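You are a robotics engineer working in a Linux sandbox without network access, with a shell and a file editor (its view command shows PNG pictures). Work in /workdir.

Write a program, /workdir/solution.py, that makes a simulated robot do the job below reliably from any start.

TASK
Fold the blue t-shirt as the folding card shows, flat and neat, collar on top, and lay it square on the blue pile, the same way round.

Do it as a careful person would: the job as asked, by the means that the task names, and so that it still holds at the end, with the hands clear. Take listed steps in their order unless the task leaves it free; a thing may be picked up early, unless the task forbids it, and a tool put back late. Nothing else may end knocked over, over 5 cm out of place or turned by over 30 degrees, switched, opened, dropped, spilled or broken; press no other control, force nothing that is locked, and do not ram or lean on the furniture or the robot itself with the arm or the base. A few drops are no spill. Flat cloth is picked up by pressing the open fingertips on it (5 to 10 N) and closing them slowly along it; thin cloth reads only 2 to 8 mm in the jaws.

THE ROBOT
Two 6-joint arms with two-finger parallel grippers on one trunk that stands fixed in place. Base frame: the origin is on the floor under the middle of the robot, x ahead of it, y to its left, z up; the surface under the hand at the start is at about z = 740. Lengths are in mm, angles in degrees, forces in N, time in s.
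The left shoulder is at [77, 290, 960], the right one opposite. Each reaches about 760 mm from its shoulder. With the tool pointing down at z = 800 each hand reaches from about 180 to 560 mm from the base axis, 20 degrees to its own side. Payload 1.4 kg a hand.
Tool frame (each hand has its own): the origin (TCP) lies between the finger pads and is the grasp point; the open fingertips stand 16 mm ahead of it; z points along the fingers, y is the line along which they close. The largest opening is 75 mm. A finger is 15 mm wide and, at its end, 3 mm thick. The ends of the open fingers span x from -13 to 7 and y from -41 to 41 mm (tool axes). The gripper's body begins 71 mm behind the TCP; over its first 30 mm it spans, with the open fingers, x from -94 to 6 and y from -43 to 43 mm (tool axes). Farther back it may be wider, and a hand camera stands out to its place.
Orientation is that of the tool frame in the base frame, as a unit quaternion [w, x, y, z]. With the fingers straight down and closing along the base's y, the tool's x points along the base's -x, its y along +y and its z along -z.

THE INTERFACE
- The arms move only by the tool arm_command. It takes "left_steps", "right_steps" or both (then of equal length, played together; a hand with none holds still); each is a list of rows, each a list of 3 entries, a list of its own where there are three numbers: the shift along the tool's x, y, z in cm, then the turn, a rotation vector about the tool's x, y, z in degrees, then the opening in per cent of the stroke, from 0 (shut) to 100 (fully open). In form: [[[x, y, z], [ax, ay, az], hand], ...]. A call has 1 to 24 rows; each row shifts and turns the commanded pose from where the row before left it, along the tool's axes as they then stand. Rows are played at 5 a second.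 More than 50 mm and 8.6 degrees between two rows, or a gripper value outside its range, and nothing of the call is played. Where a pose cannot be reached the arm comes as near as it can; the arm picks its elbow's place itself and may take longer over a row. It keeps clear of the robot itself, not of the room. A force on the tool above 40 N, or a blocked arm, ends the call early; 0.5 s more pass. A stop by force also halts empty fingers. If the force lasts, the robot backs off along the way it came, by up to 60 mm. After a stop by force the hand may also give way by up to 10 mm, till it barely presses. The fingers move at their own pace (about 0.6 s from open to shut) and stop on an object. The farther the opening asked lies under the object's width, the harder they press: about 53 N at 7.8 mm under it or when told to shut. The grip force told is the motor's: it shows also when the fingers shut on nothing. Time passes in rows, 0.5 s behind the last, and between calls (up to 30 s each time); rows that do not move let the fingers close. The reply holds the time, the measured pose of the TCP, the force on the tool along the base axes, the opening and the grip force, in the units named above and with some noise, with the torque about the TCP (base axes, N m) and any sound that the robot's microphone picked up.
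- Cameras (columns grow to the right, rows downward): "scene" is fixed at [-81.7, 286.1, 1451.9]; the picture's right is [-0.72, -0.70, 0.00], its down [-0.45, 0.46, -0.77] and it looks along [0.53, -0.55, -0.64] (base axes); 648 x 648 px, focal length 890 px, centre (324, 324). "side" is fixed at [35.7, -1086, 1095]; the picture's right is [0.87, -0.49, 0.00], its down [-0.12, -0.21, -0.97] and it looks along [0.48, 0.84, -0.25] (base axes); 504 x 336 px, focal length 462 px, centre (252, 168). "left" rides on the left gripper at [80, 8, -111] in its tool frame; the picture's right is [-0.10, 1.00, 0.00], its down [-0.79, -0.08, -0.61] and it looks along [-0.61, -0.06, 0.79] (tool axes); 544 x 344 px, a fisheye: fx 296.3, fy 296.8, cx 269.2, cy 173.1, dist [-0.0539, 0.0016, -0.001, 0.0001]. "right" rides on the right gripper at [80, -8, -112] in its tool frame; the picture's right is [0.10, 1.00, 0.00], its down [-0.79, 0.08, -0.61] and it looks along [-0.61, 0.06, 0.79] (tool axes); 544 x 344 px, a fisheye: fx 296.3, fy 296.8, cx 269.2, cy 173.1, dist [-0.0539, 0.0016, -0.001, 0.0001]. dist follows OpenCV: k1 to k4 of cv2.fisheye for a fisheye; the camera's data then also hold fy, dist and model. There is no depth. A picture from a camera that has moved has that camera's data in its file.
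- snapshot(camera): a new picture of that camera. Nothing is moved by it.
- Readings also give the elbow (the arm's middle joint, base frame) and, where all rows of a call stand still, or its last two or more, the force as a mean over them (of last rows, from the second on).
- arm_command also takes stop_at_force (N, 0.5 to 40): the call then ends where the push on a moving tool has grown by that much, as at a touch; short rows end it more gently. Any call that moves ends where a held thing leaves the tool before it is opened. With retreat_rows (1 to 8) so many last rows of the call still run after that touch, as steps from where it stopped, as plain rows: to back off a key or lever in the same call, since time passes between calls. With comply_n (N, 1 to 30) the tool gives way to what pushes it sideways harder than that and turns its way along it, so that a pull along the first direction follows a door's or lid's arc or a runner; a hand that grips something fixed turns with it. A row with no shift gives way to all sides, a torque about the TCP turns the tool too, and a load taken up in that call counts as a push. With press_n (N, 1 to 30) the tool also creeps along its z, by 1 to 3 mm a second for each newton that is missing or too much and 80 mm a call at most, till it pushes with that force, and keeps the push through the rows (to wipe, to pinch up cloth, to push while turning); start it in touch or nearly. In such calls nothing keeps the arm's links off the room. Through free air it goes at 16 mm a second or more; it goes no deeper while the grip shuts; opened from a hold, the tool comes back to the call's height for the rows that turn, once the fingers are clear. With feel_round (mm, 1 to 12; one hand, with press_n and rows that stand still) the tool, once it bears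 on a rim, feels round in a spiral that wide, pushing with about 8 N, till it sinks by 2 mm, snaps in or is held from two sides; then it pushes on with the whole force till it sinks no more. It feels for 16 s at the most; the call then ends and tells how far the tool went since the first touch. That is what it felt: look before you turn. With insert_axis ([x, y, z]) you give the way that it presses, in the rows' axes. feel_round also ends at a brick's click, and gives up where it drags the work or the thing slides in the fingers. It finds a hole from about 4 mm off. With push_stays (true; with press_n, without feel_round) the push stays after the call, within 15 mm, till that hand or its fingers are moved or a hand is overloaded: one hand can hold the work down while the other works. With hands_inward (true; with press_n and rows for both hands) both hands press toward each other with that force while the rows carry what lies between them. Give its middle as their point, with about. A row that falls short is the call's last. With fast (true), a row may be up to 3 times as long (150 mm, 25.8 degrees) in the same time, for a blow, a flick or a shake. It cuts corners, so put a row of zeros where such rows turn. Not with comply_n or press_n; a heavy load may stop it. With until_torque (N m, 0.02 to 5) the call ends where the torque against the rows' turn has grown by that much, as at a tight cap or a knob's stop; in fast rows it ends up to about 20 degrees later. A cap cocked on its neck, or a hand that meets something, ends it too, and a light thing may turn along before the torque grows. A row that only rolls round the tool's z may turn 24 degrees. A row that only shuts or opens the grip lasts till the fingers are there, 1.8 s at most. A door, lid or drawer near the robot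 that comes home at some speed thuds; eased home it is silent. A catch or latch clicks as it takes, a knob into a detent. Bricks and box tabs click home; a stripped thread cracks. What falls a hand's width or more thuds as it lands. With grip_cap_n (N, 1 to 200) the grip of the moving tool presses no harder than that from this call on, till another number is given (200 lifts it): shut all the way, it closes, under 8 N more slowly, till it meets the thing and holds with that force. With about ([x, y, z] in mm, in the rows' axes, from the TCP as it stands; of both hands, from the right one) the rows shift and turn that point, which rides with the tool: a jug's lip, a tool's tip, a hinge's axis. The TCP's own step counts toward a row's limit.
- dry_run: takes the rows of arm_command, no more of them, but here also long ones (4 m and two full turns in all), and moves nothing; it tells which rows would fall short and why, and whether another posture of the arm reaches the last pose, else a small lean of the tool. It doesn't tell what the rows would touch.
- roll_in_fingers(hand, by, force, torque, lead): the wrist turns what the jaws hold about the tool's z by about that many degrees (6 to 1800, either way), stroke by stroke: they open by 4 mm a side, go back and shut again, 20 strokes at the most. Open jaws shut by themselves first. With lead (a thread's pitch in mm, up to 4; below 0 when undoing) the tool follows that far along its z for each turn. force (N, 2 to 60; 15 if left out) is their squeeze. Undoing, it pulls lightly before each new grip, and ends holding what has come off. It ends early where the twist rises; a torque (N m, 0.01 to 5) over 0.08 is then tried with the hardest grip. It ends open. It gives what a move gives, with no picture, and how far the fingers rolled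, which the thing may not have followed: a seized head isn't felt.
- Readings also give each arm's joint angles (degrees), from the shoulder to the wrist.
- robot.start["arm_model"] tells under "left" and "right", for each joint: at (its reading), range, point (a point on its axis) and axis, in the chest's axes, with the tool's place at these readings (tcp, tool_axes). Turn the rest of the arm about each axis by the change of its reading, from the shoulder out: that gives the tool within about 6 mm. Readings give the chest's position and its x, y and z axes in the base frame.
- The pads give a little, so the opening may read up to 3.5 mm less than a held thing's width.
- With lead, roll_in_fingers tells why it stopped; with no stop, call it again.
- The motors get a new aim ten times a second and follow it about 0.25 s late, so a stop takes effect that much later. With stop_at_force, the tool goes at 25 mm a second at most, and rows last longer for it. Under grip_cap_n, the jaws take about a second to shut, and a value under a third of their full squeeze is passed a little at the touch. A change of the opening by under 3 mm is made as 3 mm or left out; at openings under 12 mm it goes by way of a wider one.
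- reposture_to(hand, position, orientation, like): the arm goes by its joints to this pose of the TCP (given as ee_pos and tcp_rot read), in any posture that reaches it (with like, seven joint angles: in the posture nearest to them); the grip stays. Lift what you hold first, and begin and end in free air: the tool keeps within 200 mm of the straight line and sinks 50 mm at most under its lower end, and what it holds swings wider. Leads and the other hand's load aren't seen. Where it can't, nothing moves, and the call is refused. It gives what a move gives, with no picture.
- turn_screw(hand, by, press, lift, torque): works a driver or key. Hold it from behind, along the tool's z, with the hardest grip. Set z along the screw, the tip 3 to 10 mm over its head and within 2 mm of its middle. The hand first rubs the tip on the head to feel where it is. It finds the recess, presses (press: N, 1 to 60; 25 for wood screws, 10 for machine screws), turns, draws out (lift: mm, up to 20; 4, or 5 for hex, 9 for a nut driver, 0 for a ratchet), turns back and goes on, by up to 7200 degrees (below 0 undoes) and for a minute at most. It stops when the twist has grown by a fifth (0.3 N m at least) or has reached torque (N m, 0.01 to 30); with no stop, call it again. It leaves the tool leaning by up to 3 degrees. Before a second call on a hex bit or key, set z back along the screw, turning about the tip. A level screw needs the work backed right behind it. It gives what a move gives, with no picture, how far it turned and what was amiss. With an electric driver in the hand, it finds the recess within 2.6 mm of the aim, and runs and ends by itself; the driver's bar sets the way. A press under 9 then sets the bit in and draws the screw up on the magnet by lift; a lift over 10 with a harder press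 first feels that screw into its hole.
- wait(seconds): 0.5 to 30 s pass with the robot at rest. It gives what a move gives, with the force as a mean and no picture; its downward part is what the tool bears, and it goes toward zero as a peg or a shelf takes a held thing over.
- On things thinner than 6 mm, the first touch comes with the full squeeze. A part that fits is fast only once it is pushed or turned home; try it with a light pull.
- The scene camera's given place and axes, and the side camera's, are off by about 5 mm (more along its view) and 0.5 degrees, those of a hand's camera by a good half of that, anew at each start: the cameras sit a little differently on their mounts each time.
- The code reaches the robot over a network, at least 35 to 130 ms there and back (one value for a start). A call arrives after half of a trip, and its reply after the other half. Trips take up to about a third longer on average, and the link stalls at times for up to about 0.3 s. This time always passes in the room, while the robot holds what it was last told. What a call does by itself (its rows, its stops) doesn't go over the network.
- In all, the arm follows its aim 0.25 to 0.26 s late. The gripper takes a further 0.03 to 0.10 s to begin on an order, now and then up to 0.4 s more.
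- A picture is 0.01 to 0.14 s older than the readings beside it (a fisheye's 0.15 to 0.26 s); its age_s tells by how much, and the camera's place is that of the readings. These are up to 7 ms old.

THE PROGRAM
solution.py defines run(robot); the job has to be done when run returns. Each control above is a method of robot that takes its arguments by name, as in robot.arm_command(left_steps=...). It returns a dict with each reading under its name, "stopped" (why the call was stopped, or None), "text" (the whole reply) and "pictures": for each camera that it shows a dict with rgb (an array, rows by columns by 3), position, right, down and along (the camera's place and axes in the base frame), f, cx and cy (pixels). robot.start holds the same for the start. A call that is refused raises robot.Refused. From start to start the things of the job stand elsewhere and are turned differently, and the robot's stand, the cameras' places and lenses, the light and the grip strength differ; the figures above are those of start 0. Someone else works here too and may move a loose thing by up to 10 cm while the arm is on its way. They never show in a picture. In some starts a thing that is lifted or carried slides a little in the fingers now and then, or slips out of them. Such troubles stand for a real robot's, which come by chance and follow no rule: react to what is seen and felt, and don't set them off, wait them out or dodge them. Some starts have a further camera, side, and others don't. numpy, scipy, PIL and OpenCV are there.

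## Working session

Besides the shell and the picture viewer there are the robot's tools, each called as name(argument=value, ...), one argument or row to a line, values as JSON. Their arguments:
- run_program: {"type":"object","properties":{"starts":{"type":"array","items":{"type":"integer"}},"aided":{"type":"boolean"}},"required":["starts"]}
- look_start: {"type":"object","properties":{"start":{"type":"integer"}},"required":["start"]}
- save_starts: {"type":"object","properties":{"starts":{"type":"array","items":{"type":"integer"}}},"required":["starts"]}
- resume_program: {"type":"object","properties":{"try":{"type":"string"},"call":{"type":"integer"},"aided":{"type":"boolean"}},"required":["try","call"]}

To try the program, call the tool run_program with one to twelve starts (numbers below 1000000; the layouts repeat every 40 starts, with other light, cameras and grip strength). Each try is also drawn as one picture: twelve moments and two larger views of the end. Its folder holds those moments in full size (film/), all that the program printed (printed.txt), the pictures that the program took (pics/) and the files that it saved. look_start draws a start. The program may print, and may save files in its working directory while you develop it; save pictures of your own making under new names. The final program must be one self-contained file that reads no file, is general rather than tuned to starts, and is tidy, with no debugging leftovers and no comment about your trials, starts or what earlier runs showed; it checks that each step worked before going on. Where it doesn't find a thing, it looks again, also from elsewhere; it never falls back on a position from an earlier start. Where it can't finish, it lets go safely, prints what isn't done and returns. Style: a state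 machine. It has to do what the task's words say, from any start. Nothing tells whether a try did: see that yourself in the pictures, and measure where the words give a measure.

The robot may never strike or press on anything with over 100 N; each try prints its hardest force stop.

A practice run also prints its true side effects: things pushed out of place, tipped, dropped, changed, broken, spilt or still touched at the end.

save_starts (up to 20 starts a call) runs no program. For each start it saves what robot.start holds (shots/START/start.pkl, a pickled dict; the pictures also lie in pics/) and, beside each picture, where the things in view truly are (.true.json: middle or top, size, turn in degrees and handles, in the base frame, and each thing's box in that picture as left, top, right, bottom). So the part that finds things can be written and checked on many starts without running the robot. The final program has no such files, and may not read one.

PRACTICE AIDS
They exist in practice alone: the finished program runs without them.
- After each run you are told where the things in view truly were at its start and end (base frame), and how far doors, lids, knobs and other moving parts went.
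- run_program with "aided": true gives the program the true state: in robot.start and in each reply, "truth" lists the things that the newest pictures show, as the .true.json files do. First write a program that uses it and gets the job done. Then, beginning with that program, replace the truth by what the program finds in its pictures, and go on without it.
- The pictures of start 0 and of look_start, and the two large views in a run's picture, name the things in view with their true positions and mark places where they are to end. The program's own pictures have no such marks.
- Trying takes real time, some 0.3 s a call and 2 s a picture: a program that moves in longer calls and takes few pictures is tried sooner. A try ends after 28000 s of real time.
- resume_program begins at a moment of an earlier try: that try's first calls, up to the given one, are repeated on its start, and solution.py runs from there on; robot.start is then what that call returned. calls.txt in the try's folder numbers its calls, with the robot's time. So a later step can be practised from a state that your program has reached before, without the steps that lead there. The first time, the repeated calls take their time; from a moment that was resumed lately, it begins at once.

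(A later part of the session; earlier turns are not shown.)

View /workdir/v/s36.png

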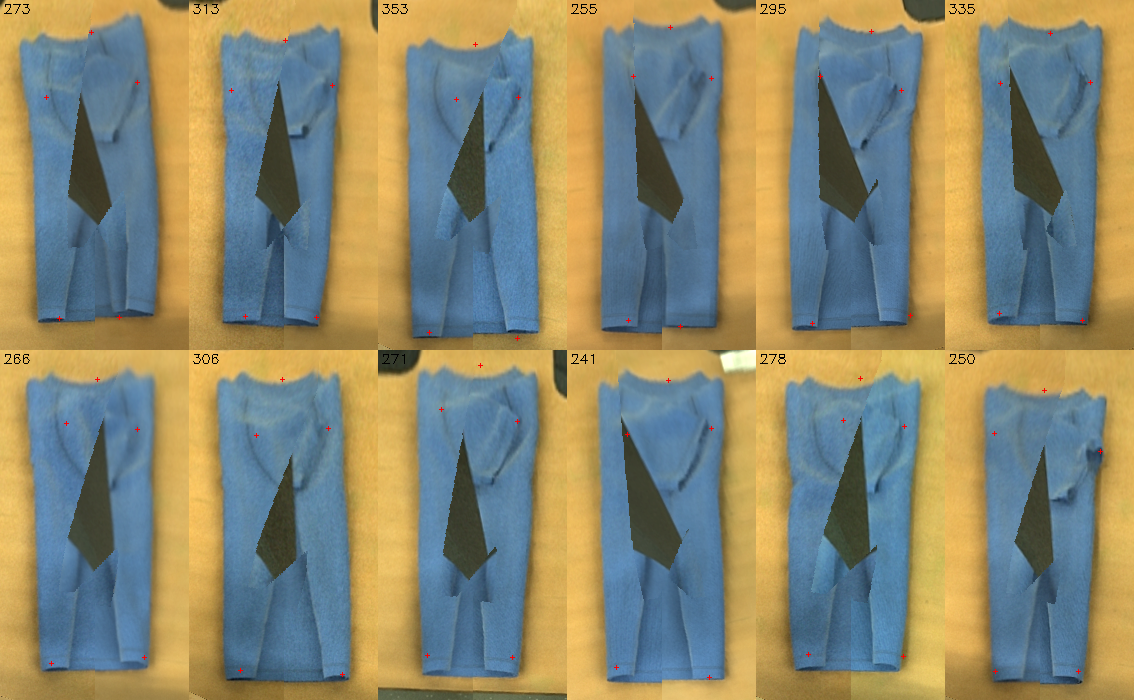

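```bash
cd /workdir; wc prog/*.py; cat prog/a_base.py prog/b_arms.py
```

```text
  116   441  3532 prog/a_base.py
  234  1500 12624 prog/b_arms.py
  291  1796 15160 prog/c_eyes.py
  663  4400 36269 prog/d_job.py
  109   448  6353 prog/z_dev.py
 1413  8585 73938 total
"""Fold the t-shirt as the card shows and lay it, print up, on the pile.

The job is a state machine (class Job).  Each state looks at the cloth, does
one step and names the state that checks it.  Lengths are in mm, angles in
degrees and forces in N.
"""
import re
from collections import Counter, namedtuple

import cv2
import numpy as np
from scipy.optimize import least_squares
from scipy.spatial.transform import Rotation

TABLE = 739.0
UP = np.array([0.0, 0.0, 1.0])
HANDS = ("left", "right")
SIDE = {"left": 1, "right": -1}
HAND_ON = {1: "left", -1: "right"}
OTHER = {"left": "right", "right": "left"}


class GiveUp(Exception):
    """The job can't be carried on; the message says why."""


# --------------------------------------------------------------------------
# Geometry
# --------------------------------------------------------------------------

def dot(a, b):
    return (a * b).sum(-1)


def norm(vector):
    return np.linalg.norm(vector, axis=-1)


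def unit(vector):
    return vector / np.maximum(norm(vector), 1e-9)[..., None]


def turn(vector):
    """Rotation matrix of a rotation vector."""
    return Rotation.from_rotvec(vector, degrees=True).as_matrix()


def turn_between(first, second):
    """Rotation vector from one set of axes to another, in the first."""
    return Rotation.from_matrix(first.T @ second).as_rotvec(degrees=True)


def toward(angle):
    return np.array([np.cos(np.radians(angle)), np.sin(np.radians(angle)), 0.0])


def heading(vector):
    return np.degrees(np.arctan2(vector[1], vector[0]))


def wrap(angle):
    return (angle + 180) % 360 - 180


def ease(share):
    return (1 - np.cos(np.pi * share)) / 2


def shares(count):
    """Equal steps from just above 0 to 1."""
    return np.arange(1, count + 1) / count


def mix(first, second, share):
    return np.asarray(first, float) * (1 - share) + np.asarray(second, float) * share


def signed_distance(polygon, points):
    """Distance of 2D points from a polygon, below zero inside it."""
    edge = np.roll(polygon, -1, 0) - polygon
    offset = points[:, None] - polygon
    along = np.clip(dot(offset, edge) / np.maximum(dot(edge, edge), 1e-9), 0, 1)
    distance = norm(offset - along[..., None] * edge).min(1)
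    spans = (offset[..., 1] < 0) != (offset[..., 1] < edge[:, 1])
    slope = edge[:, 0] / np.where(edge[:, 1] == 0, 1e-9, edge[:, 1])
    crossings = (spans & (offset[..., 0] < offset[..., 1] * slope)).sum(1)
    return np.where(crossings % 2, -distance, distance)


class Frame:
    """A garment's place on a level top: u runs to its collar, v to the left."""

    def __init__(self, origin, angle, level=TABLE):
        self.origin = np.array([origin[0], origin[1], level], float)
        self.angle = float(angle)
        self.u, self.v = toward(angle), toward(angle + 90)

    def __call__(self, u, v, height=0.0):
        return self.origin + u * self.u + v * self.v + height * UP

    def moved(self, u, v, angle=0.0):
        return Frame(self(u, v), self.angle + angle, self.origin[2])

    def towards(self, other, share):
        return Frame(mix(self.origin, other.origin, share),
                     mix(self.angle, other.angle, share), self.origin[2])

    def place(self, outline):
        """Base x, y of points given as u, v."""
        return self.origin[:2] + outline @ np.array([self.u[:2], self.v[:2]])

    def local(self, points):
        """u, v of points given in the base frame."""
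        return (points[..., :2] - self.origin[:2]) @ np.array([self.u[:2], self.v[:2]]).T


# --------------------------------------------------------------------------
# The arms: reach, clearance and motion
# --------------------------------------------------------------------------

SHOULDER = {"left": np.array([60.0, 300.0, 960.0]), "right": np.array([60.0, -300.0, 960.0])}
UPPER_ARM, FOREARM, WRIST, TOOL_LENGTH, TOOL_OFFSET = 264.0, 252.3, 74.0, 166.3, 44.0
FOREARM_BEND = 13.76
FINGERTIP = np.array([0.0, 0.0, 16.0])
FINGERS_DOWN = np.diag([-1.0, 1.0, -1.0])
STIFFNESS = np.array([80, 80, 80, 10, 10, 10]) * 1000.0    # N mm per radian
FRICTION_LAG = np.radians([0.2, 1.0, 0.55, 0.85, 0.6, 1.3])
OPEN, EMPTY = 75.0, 0.9                                    # jaw openings

# Balls that cover a hand (x, y, z in tool axes, radius), and the arm before it.
HAND_BALLS = np.array(
    [[80, 0, -111, 24], [45, 0, -120, 12], [-44, 0, -120, 33], [-44, 0, -155, 33], [-30, 0, -55, 16]]
    + [[x, y, -86, 20] for x in (-78, -44, -10) for y in (-28, 28)], float)
RADII = np.r_[[58] * 9, 48, 42, 42, HAND_BALLS[:, 3]]
TRUNK_MIDDLE, TRUNK_HALF = np.array([30.0, 0.0, 835.0]), np.array([130.0, 470.0, 58.0])
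ANGLE_GRID = np.stack(np.meshgrid(*[np.arange(-3.0, 4.0)] * 3), -1).reshape(-1, 3)

# A point of a hand's path: fingertips, (yaw, tilt, lean), opening, force that the fingertips exert.
NO_FORCE = np.zeros(3)
Way = namedtuple("Way", "tip angles gap force", defaults=(NO_FORCE,))


def between(first, second, share):
    return Way(*(mix(a, b, share) for a, b in zip(first, second)))


def stride(first, second):
    """How many rows at full speed lie between two points of a path."""
    return max(norm(second.tip - first.tip) / 43, norm(np.subtract(second.angles, first.angles)) / 7.5)


def tool_axes(angles):
    """Tool axes for rows of (yaw, tilt, lean); all zero is fingers straight down."""
    yaw, tilt, lean = np.atleast_2d(angles).T
    return Rotation.from_euler("ZXY", np.c_[yaw, lean, -tilt], degrees=True).as_matrix() @ FINGERS_DOWN


def hand_angles(axes):
    yaw, lean, tilt = Rotation.from_matrix(axes @ FINGERS_DOWN).as_euler("ZXY", degrees=True)
    return np.array([yaw, -tilt, lean])


class Posture:
    """An arm's joints (as they read) and links for each of several hand angles at one fingertip place."""

    def __init__(self, hand, tip, angles, offsets):
        self.axes = tool_axes(angles)
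        self.tcp = tip - self.axes @ FINGERTIP
        x, z = self.axes[..., 0], self.axes[..., 2]
        wrist = self.tcp - TOOL_LENGTH * z - TOOL_OFFSET * x
        out = unit((wrist - SHOULDER[hand]) * [1, 1, 0])
        across = np.cross(UP, out)
        link = unit(z - dot(z, across)[:, None] * across)
        link_x = np.cross(across, link)
        knuckle, shoulder = wrist - WRIST * link, SHOULDER[hand] + 20 * out
        span = knuckle - shoulder
        self.stretch = norm(span)
        bend = np.arccos(np.clip((self.stretch ** 2 - UPPER_ARM ** 2 - FOREARM ** 2)
                                 / (2 * UPPER_ARM * FOREARM), -1, 1))
        rise = (np.arctan2(dot(span, out), span[:, 2])
                - np.arctan2(FOREARM * np.sin(bend), UPPER_ARM + FOREARM * np.cos(bend)))
        pitch = np.arctan2(dot(link, out), link[:, 2]) % (2 * np.pi)
        self.joints = np.degrees(np.stack([
            np.arctan2(out[:, 1], out[:, 0]), rise, bend, pitch - rise - bend - np.radians(FOREARM_BEND),
            np.arcsin(np.clip(dot(z, across), -1, 1)),
            np.arctan2(dot(x, np.cross(z, link_x)), dot(x, link_x))], 1)) - offsets
        elbow = shoulder + UPPER_ARM * (np.sin(rise)[:, None] * out + np.cos(rise)[:, None] * UP)
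        self.hinges = [(UP, SHOULDER[hand]), (across[0], shoulder[0]), (across[0], elbow[0]),
                       (across[0], knuckle[0]), (np.cross(link[0], across[0]), wrist[0]), (z[0], wrist[0])]
        crook = mix(elbow, knuckle, 0.25) + 45 * np.cross(unit(knuckle - elbow), across)
        arm = ([mix(shoulder, elbow, s) for s in (0.3, 0.5, 0.7, 0.85, 1)]
               + [mix(crook, knuckle, s) for s in (0, 0.25, 0.5, 0.75, 1)] + [wrist, wrist - 60 * link_x])
        gripper = self.tcp[:, None] + np.einsum("nij,mj->nmi", self.axes, HAND_BALLS[:, :3])
        self.balls = np.concatenate([np.stack(arm, 1), gripper], 1)

    def trouble(self, other=None):
        """By how much each posture oversteps the reach or comes too near to something."""
        limits = 3 * (abs(self.joints[:, 3:]) - [83, 75, 108]).max(1)
        low, radii = self.balls[:, 5:], RADII[5:]
        outside = abs(low - TRUNK_MIDDLE) - TRUNK_HALF
        gaps = [low[..., 2] - TABLE - radii - 6,
                norm(np.maximum(outside, 0)) + np.minimum(outside.max(-1), 0) - radii - 16]
        if other is not None:
            gaps.append((norm(self.balls[:, :, None] - other) - RADII[:, None] - RADII).min(-1) - 24)
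        return np.max([self.stretch - 499, 170 - self.stretch, limits] + [-g.min(1) for g in gaps], 0)

    def jacobian(self):
        return np.array([np.r_[np.cross(axis, self.tcp[0] - point), axis] for axis, point in self.hinges]).T


class Arms:
    """Plays fingertip paths, allowing for the joints' give and for what their readings are off by."""

    PARKED = {"left": np.array([300.0, 330.0, 910.0]), "right": np.array([290.0, -310.0, 910.0])}

    def __init__(self, robot):
        self.robot = robot
        self.reading = robot.start
        self.offsets = {hand: np.zeros(6) for hand in HANDS}  # true joint angles less those read
        self.drift = {hand: np.zeros(6) for hand in HANDS}    # which way each joint last went
        self.trim = {hand: np.zeros(3) for hand in HANDS}     # what the aim is found to miss by
        self.aim = {hand: self.read(hand) for hand in HANDS}
        self.way = {hand: self.felt(hand) for hand in HANDS}

    def read(self, hand):
        w, x, y, z = self.reading[hand + "_tcp_rot"]
        return np.array(self.reading[hand + "_ee_pos"], float), Rotation.from_quat([x, y, z, w]).as_matrix()

    def gap(self, hand):
        return self.reading[hand + "_finger_gap"]

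    def force(self, hand):
        return np.array(self.reading[hand + "_ft_force"], float)

    def levers(self, hand):
        """How a degree at each joint turns and shifts the tool, in its own axes."""
        tcp, axes = self.read(hand)
        jacobian = self.posture(hand, tcp + axes @ FINGERTIP, hand_angles(axes)).jacobian()
        return np.vstack([axes.T @ jacobian[3:], axes.T @ np.radians(jacobian[:3])])

    def felt(self, hand):
        """Where a hand is, by its readings."""
        (tcp, axes), error = self.read(hand), self.levers(hand) @ self.offsets[hand]
        tcp, axes = tcp + axes @ error[3:], axes @ turn(error[:3])
        return Way(tcp + axes @ FINGERTIP, hand_angles(axes), self.gap(hand))

    def posture(self, hand, tip, angles):
        return Posture(hand, tip, angles, self.offsets[hand])

    def reachable(self, hand, tip, wanted, weights=(1, 1, 1), near=None, other=None):
        """The hand angles nearest to those wanted that the arm can take, and the trouble left."""
        wanted = np.array(wanted, float)
        if near is None or abs(wanted - near).max() < 15:
            trouble = self.posture(hand, tip, wanted).trouble(other)[0]
            if trouble <= 0:
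                return wanted, trouble
        best = wanted if near is None else near
        for step in (25, 10, 4, 1.5) if near is None else (4, 4, 1.5):
            angles = best + ANGLE_GRID * step
            troubles = self.posture(hand, tip, angles).trouble(other)
            choice = (norm((angles - wanted) * weights) + 6 * np.maximum(troubles, 0)).argmin()
            best, trouble = angles[choice], troubles[choice]
        return best, trouble

    def settle(self, hands, axes=(1, 1, 1)):
        """Take what the hands miss their places by out of the moves that follow."""
        for hand in hands:
            self.trim[hand] = self.trim[hand] + np.clip(self.way[hand].tip - self.felt(hand).tip, -12, 12) * axes

    def travel(self, goals, weights=(1, 1, 1)):
        """Go straight to the goals (hand: Way) through free air, starting and ending gently."""
        ends, count = {}, 0
        for hand, goal in goals.items():
            self.trim[hand] = np.zeros(3)
            goal = goal._replace(angles=self.reachable(hand, goal.tip, goal.angles, weights)[0])
            if stride(self.way[hand], goal) > 0.1 or abs(goal.gap - self.way[hand].gap) > 2:
                ends[hand], count = goal, max(count, int(1.3 * stride(self.way[hand], goal)) + 2)
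        return not ends or self.move({hand: [between(self.way[hand], end, mix(share, ease(share), 0.5))
                                             for share in shares(count)] for hand, end in ends.items()})

    def parked(self, hand):
        return Way(self.PARKED[hand], (0, 0, 0), OPEN)

    def move(self, paths, weights=(1, 1, 1)):
        """Follow paths (hand: list of Way, equally long).  False if that was cut short."""
        hands = sorted(paths, key=SIDE.get)
        aims, starts = [], [self.way[hand] for hand in hands]
        for ends in zip(*(paths[hand] for hand in hands)):
            for share in shares(int(max(map(stride, starts, ends))) + 1):
                aim = {}
                for hand, start, end in zip(hands, starts, ends):
                    aim[hand] = self.plan(hand, between(start, end, share), weights, mind_other=hand == hands[-1])
                aims.append(aim)
            starts = ends
        return self.play(aims)

    def plan(self, hand, way, weights, mind_other):
        """The pose to command for the next point of a path."""
        last, other = self.way[hand], self.way[OTHER[hand]]
        balls = self.posture(OTHER[hand], other.tip, other.angles).balls[0] if mind_other else None
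        angles = self.reachable(hand, way.tip, way.angles, weights, last.angles, balls)[0]
        posture = self.posture(hand, way.tip, angles)
        moved = posture.joints[0] - self.posture(hand, last.tip, last.angles).joints[0]
        self.drift[hand] = np.clip(self.drift[hand] + moved / 0.7, -1, 1)
        jacobian = posture.jacobian()
        lead = jacobian @ (self.drift[hand] * FRICTION_LAG + way.force @ jacobian[:3] / STIFFNESS
                           - np.radians(self.offsets[hand]))
        self.way[hand] = way._replace(angles=angles)
        return (posture.tcp[0] + lead[:3] + self.trim[hand],
                turn(np.degrees(lead[3:])) @ posture.axes[0], float(way.gap))

    def rows(self, aims):
        """Rows of arm_command that lead through the aims, and the aim that each belongs to."""
        rows, poses, at = [], [], dict(self.aim)
        for index, aim in enumerate(aims):
            steps = {hand: (goal[0] - at[hand][0], turn_between(at[hand][1], goal[1])) for hand, goal in aim.items()}
            count = int(np.ceil(max(max(norm(shift) / 49, norm(spin) / 8.5, 1) for shift, spin in steps.values())))
            for _ in range(count):
                row = {}
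                for hand, (shift, spin) in steps.items():
                    tcp, axes = at[hand]
                    row[hand] = [(axes.T @ shift / count / 10).tolist(), (spin / count).tolist(),
                                 float(np.clip(100 * aim[hand][2] / OPEN, 0, 100))]
                    at[hand] = tcp + shift / count, axes @ turn(spin / count)
                rows.append(row)
                poses.append((index, dict(at)))
        return rows, poses

    def play(self, aims):
        while aims:
            rows, poses = self.rows(aims)
            count = int(np.ceil(len(rows) / np.ceil(len(rows) / 24)))
            self.reading = self.robot.arm_command(
                **{hand + "_steps": [row[hand] for row in rows[:count]] for hand in aims[0]})
            stop = self.reading["stopped"]
            short = dict(re.findall(r"(left|right) hand out of reach[^\n]*?row (\d+)", self.reading["text"]))
            cut = [int(row) for row in list(short.values()) + re.findall(r"in row (\d+)", stop or "")]
            played = min(cut + [count])
            index, self.aim = poses[played - 1]
            for hand in aims[0] if stop else short:
                self.aim[hand] = self.read(hand)
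            holding = all(self.gap(hand) > EMPTY for hand in aims[0])
            if stop and not ("left the tool" in stop and holding):
                self.way.update({hand: self.felt(hand)._replace(gap=aims[index][hand][2]) for hand in aims[0]})
                return False
            unfinished = not cut and played < len(poses) and poses[played][0] == index
            aims = aims[index if unfinished else index + 1:]
        return True
```

```bash
cd /workdir; sed -n 1,300p prog/d_job.py
```

```text
# --------------------------------------------------------------------------
# Handling cloth
# --------------------------------------------------------------------------

# A pinch near an edge of the cloth: the inner finger lands depth inside the edge.
# borders are the lines along which the cloth is expected to end there, for a last look.
Grip = namedtuple("Grip", "edge inward depth opening angles borders", defaults=((),))
# How a cloth is pinched: its height loose and pressed, the push, how far the hand
# follows the outer finger (1 leaves the inner one still), and the least good opening.
Stuff = namedtuple("Stuff", "loose pressed force follow thinnest")
ONE_LAYER = Stuff(3, -1, 8.5, 1.0, EMPTY)
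TWO_LAYERS = Stuff(10, -1, 10.0, 0.5, 2.4)
ALL_LAYERS = Stuff(25, 1, 10.0, 0.5, 3.0)
BUNDLE = ALL_LAYERS._replace(loose=35, pressed=6)
TOUCH = 2.0        # the push with which a hand first settles on the cloth
HEEL = 10.0        # a tilted finger touches this far behind the middle of its end
NEAREST = 236.0    # nearer to the trunk than this x, a hand can't pinch a hem
# The arch in which cloth is laid over: its height against a half circle's, how much lower its second half is, rows.
Arch = namedtuple("Arch", "rise flatten rows")


def off_trunk(tip, room=NEAREST - 30):
    return np.r_[max(tip[0], room), tip[1:]]


class Hands:
    """Pinching, laying over and pushing cloth on the table."""

    def __init__(self, arms, eyes):
        self.arms, self.eyes = arms, eyes

    def approach(self, goals, weights=(1, 1, 1)):
        """Bring hands to their goals and a hand without one out of the way."""
        goals = {hand: goals.get(hand) or self.arms.parked(hand) for hand in HANDS}
        for _ in range(3):
            if self.arms.travel(goals, weights):
                return
            self.let_go()
        raise GiveUp("a hand was stopped on its way")

    def let_go(self, hands=HANDS, gap=36.0):
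        """Open where the hands are and rise clear."""
        ways = {hand: self.arms.way[hand]._replace(force=NO_FORCE, gap=max(gap, self.arms.way[hand].gap)) for hand in hands}
        self.arms.move({hand: [way, way, way._replace(tip=way.tip + 70 * UP)] for hand, way in ways.items()})

    def edge_shift(self, hand, grip, level):
        """How far off its expected place the hand sees the cloth; None if its edge isn't there."""
        view, depths = self.eyes.view(hand), np.arange(-40.0, 41.0)
        normals, shifts = [], []
        for start, end in grip.borders:
            normal = toward(heading(end - start) + 90)
            normal *= np.sign(normal[:2] @ ((grip.edge + grip.depth * grip.inward)[:2] - start))
            lines = mix(start, end, shares(24)[:, None])[:, None] + np.outer(depths, normal[:2])
            cloth, shown = (view.sample(mask, lines, level) for mask in (view.cloth, view.shown))
            edges = np.cumsum(shown * 1 - cloth * 2, 1).argmax(1)
            found = [depths[at] + 0.5 for at, blue, seen in zip(edges, cloth, shown)
                     if 6 <= at < len(depths) - 7 and seen[at - 5:at + 7].all()
                     and blue[at + 1:].sum() > 0.8 * seen[at + 1:].sum()]
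            if len(found) >= 6:
                normals.append(normal)
                shifts.append(np.median(found))
            elif not shifts:
                return None
        return np.linalg.pinv(normals) @ shifts

    def press(self, ways, force, weights):
        """Bear down on the cloth until each hand reads that force.  Gives the pushes that do it, or None."""
        def bear(pushes, steps, rest):
            goals = {hand: way._replace(force=-pushes[hand] * UP) for hand, way in ways.items()}
            return self.arms.move({hand: [between(self.arms.way[hand], goal, share) for share in shares(steps)]
                                   + [goal] * rest for hand, goal in goals.items()}, weights)

        descent = max(norm(way.tip - self.arms.way[hand].tip) for hand, way in ways.items())
        if not bear({hand: TOUCH for hand in ways}, int(descent / 5) + 1, 0):
            return None
        pushes = {hand: min(force - self.arms.force(hand)[2], force / 2) + TOUCH / 2 for hand in ways}
        for _ in range(4):
            if not bear(pushes, 2, 2):
                return None
            missing = {hand: force - self.arms.force(hand)[2] for hand in ways}
            pushes = {hand: pushes[hand] + missing[hand] for hand in ways}
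            if max(map(abs, missing.values())) < 2.5:
                break
        return pushes

    def pinch(self, grips, stuff, harder=0.0, weights=(4, 3, 8)):
        """Press the open fingertips on the cloth and close them along it.

        Gives how far each edge lay off its expected place, or None (with the hands clear) without a good hold.
        """
        arms, angles, closing = self.arms, {}, {}
        off = {hand: np.zeros(3) for hand in grips}
        for hand, grip in grips.items():
            lowest = grip.edge + grip.inward * grip.depth / 2 - 8 * UP
            angles[hand] = arms.reachable(hand, lowest, grip.angles, weights)[0]
            closing[hand] = toward(angles[hand][0] + 90) * np.sign(toward(angles[hand][0] + 90) @ grip.inward)

        def way(hand, height, shut=0.0, push=0.0):
            grip = grips[hand]
            depth = grip.depth - 1 - grip.opening / 2 * (1 - shut * stuff.follow)
            height += HEEL * abs(np.sin(np.radians(angles[hand][1])))
            return Way(grip.edge + off[hand] + depth * closing[hand] + height * UP, angles[hand],
                       grip.opening * (1 - shut), -push * UP)

        def hover(hand, height):
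            """As wide open as the trunk allows, for a free view."""
            above = way(hand, height)
            room = 2 * (above.tip[0] - NEAREST + 28) / max(abs(closing[hand][0]), 0.1)
            return above._replace(gap=np.clip(room, above.gap, OPEN))

        self.approach({hand: hover(hand, 80) for hand in grips}, weights)
        arms.move({hand: [hover(hand, stuff.loose + 20)] * 2 for hand in grips}, weights)
        arms.settle(grips, (1, 1, 0))
        for hand, grip in grips.items():
            if len(grip.borders):
                off[hand] = self.edge_shift(hand, grip, grip.edge[2] + min(stuff.loose / 2 + 1, 6))
            if off[hand] is None:
                self.let_go(grips)
                return None
        arms.move({hand: [way(hand, stuff.loose + height) for height in (20, 17, 14)] for hand in grips}, weights)
        pushes = self.press({hand: way(hand, stuff.pressed) for hand in grips}, stuff.force + harder, weights)
        if pushes and arms.move({hand: [way(hand, stuff.pressed, shut, pushes[hand]) for shut in np.r_[0, shares(6), 1]]
                                 for hand in grips}, weights):
            if all(arms.gap(hand) > max(EMPTY, stuff.thinnest - harder) for hand in grips):
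                return off
        self.let_go(grips)
        return None

    def lay_over(self, goals, arch, release, weights=(1, 1, 1), bow=np.zeros(3)):
        """Carry what is pinched in an arch to the goals and let it slide off the fingers there."""
        arms, paths, leaving = self.arms, {}, {}
        for hand, goal in goals.items():
            start = arms.way[hand]
            arms.trim[hand] = np.zeros(3)
            span = (goal.tip - start.tip) * [1, 1, 0]
            paths[hand] = []
            for share in shares(arch.rows):
                height = arch.rise * norm(span) / 2 * np.sin(np.pi * share)
                height *= 1 - arch.flatten * max(0, 2 * ease(share) - 1) ** 0.7
                tip = mix(start.tip, goal.tip, ease(share)) + height * UP + bow * np.sin(np.pi * ease(share))
                paths[hand].append(Way(tip, mix(start.angles, goal.angles, share), 0))
            leaving[hand] = [(goal.tip + onward * unit(span) + up * UP, gap) for onward, up, gap in release]
        starts = {hand: arms.way[hand]._replace(force=NO_FORCE) for hand in goals}
        if not self.carry(paths, weights):
            self.put_back(starts)
            return False
        self.release(leaving, weights)
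        return True

    def carry(self, paths, weights):
        """Follow paths with cloth in the hands.  False if that was cut short or the cloth was lost."""
        return self.arms.move(paths, weights) and all(self.arms.gap(hand) > EMPTY for hand in paths)

    def release(self, leaving, weights):
        """Open the hands on their way through the places given (hand: list of fingertips and opening)."""
        paths = {hand: [Way(off_trunk(tip), self.arms.way[hand].angles, gap) for tip, gap in steps]
                 for hand, steps in leaving.items()}
        if not self.arms.move(paths, weights):
            self.let_go(leaving)

    def put_back(self, starts):
        """After a slip: lay what is still held back where it was taken, and let go."""
        if any(self.arms.gap(hand) > EMPTY for hand in starts):
            paths = {}
            for hand, start in starts.items():
                here = self.arms.way[hand]
                paths[hand] = [Way(mix(here.tip, start.tip + 8 * UP, share) + 40 * np.sin(np.pi * share) * UP,
                                   mix(here.angles, start.angles, share), 0) for share in shares(12)]
            self.arms.move(paths)
        self.let_go(starts)

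    def push(self, start, goal, spots, stuff, force, gap, count, tilt=0.0):
        """Press open hands on the cloth and slide it from one frame to another.

        spots holds each hand's u, v and yaw in the moving frame.
        """
        weights = (3, 2, 4)

        def way(hand, frame, height, push=0.0, drag=0.0):
            u, v, yaw = spots[hand]
            onward = unit(goal(u, v) - start(u, v)) * min(1, norm(goal(u, v) - start(u, v)) / 40)
            return Way(frame(u, v, height), (frame.angle + yaw, tilt, 0), gap, drag * onward - push * UP)

        self.approach({hand: way(hand, start, stuff.loose + 70) for hand in spots}, weights)
        frames = [start.towards(goal, (share + ease(share)) / 2) for share in shares(count)] + [goal]
        self.arms.move({hand: [way(hand, start, stuff.loose + 5)] for hand in spots}, weights)
        pushes = self.press({hand: way(hand, start, stuff.pressed) for hand in spots}, force, weights)
        if pushes and self.arms.move({hand: [way(hand, frame, stuff.pressed, pushes[hand], 0.6 * force)
                                             for frame in frames] for hand in spots}, weights):
            self.arms.settle(spots, (1, 1, 0))
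            self.arms.move({hand: [self.arms.way[hand]] for hand in spots}, weights)
        self.let_go(spots)


# --------------------------------------------------------------------------
# The job
# --------------------------------------------------------------------------

# Folding a side: where its sleeve is taken (u, v), the line over which that is laid, and its way there.
CUFF = (335.0, 252.5)
CREASE = {1: ((0.0, 60.0), (400.0, 91.0)), -1: ((0.0, 62.0), (400.0, 93.0))}
SLEEVE_ARCH, SLEEVE_BOW = Arch(0.68, 0.4, 12), 40.0
# Folding the hem up: it is taken so far in with this opening, and laid at this u from this height.
HEM_DEPTH, HEM_OPENING, HEM_END, HEM_HEIGHT = 41.0, 36.0, 414.0, 33.0
# Taking the folded shirt: so far inside its sides and its fold, with this opening.
FOLD_INSET, FOLD_DEPTH, FOLD_OPENING = 24.0, 34.0, 58.0
TILT_AT_PINCH, TILT_HANGING, TILT_AT_END = (34, 28), (50, 28), (40, 28)    # left hand, right hand
CARRY_WEIGHTS = (1.5, 1, 1)
# Laying it on the pile: the hands go from one u, v to the other, starting this much lower than the shirt is long.
FAR_END, NEAR_END, DIP = np.array([122.0, 7.0]), np.array([-87.0, -3.0]), 38.0
# A folded shirt's print lies at this u; the shirt counts as square within this many mm.
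PRINT_PLACE, SQUARE = -21.0, 8.0
SQUARE_FORCE = 11.0
# Letting go: rows of (onward, up, opening), and for the fold of (back, outward, up, opening).
FLAP_RELEASE = ((4, 0, 10), (10, 0, 22), (16, 0, 32), (24, 6, 32), (30, 25, 32), (30, 70, 32))
HEM_RELEASE = ((3, 0, 10), (9, 2, 20), (16, 5, 28), (24, 12, 28), (22, 35, 28), (0, 70, 28))
FOLD_RELEASE = ((0, 0, 0, 12), (0, 0, 0, 24), (2, 6, 3, 36), (4, 24, 20, 36), (4, 40, 80, 36))


class Hold:
    """Both hands' hold on the fold.  They keep their places on the shirt, and keep it taut."""

    def __init__(self, arms, collar):
        self.starts = {hand: arms.way[hand]._replace(force=NO_FORCE) for hand in HANDS}
        left, right = (way.tip for way in self.starts.values())
        self.middle, self.apart = (left + right) / 2, norm(left - right) / 2 + 4
        tips = np.array([arms.felt(hand).tip for hand in HANDS])
        shirt = Frame(tips.mean(0), heading(collar - tips.mean(0)))
        # How much nearer to the collar the left hand is than the middle; half of what is read is error.
        self.ahead = 0.45 * shirt.local(tips)[0, 0]
        self.angle = wrap(shirt.angle + 180)
        self.pose = None                        # the last of the poses that the hands went through
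        arms.trim = {hand: np.zeros(3) for hand in HANDS}

    def paths(self, poses):
        """The hands' paths for poses: the middle between them, its heading, the way to the collar, their tilts."""
        return {hand: [Way(place + side * (self.apart * toward(angle + 90) + self.ahead * unit(onward)),
                           (angle - 90 * side, tilts[HANDS.index(hand)], 0), 0) for place, angle, onward, tilts in poses]
                for hand, side in SIDE.items()}


class Job:
    """The states of the job.  Each is a method that returns the next one, or None at the end."""

    def __init__(self, robot):
        self.arms = Arms(robot)
        self.eyes = Eyes(robot, self.arms)
        self.hands = Hands(self.arms, self.eyes)
        self.tries = Counter()
        self.left_to_do = ["fold the sides in", "fold the hem up", "lay the shirt on the pile"]
        self.shirt = self.bundle = self.pile = self.top = None
        self.folded, self.widths = (), {}
        self.size = FOLDED_SIZE
        self.free = self.table_edge = self.stray = self.stage = self.marks = self.hold = None

    def attempt(self, what, limit):
        """Count an attempt; gives the number of earlier ones."""
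        self.tries[what] += 1
        if self.tries[what] > limit:
            raise GiveUp("could not " + what)
        return self.tries[what] - 1

    def done(self, step):
        if step in self.left_to_do:
            self.left_to_do.remove(step)

    # ---- Finding things

    def survey(self):
        """Find the spread shirt, the pile and the free table, and learn the cameras' errors."""
        attempt = self.attempt("find the shirt and the pile", 5)
        near_edge, middle = ((240, 0), (330, 0), (240, -120), (240, 120), (420, 0))[attempt]
        views = self.eyes.overview(near_edge, middle, 230)
        everywhere = np.ones(MAP_CELLS.shape[:2], bool)
        shirt, score = TopMap(views).search(shirt_outline(), range(-44, 45, 4), everywhere)
        if score < 0.55:
            return self.survey
        shirt = self.calibrate(views, shirt, (45, 28, 14, 7))
        self.shirt = shirt = self.calibrate(views + self.eyes.side_views(shirt(220, 0)), shirt, (24, 12, 6))
        under_shirt = TopMap.covered(shirt.place(shirt_outline()), 12)
        aside = ~TopMap.covered(shirt.place(shirt_outline()), 90)
        raised = TopMap(views, TABLE + PILE_HEIGHT / 2)
        raised.cloth &= ~under_shirt
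        pile, score = raised.search(folded_outline(), range(-40, 41, 5), aside & (MAP_CELLS[..., 0] < 620))
        if score < 0.45:
            return self.survey
        self.pile = self.fit_pile(views, pile)
        top = TopMap(views)
        self.table_edge = self.front_edge(top.wood)
        in_front = shirt.local(MAP_CELLS)[..., 0] < 60
        self.free = (top.wood | under_shirt | in_front) & ~TopMap.covered(self.pile.place(folded_outline()), 10)
        return self.draw_near

    def calibrate(self, views, shirt, gates):
        """Learn the joints' and the cameras' errors from the spread shirt.  Gives its frame."""
        x, errors = fit_solid(views, lambda x: shirt_solid(shirt.moved(*x)), (30, 30, 5), UNKNOWN_VIEW, gates, trust=6)
        self.eyes.learn(views, errors)
        return shirt.moved(*x)

    @staticmethod
```

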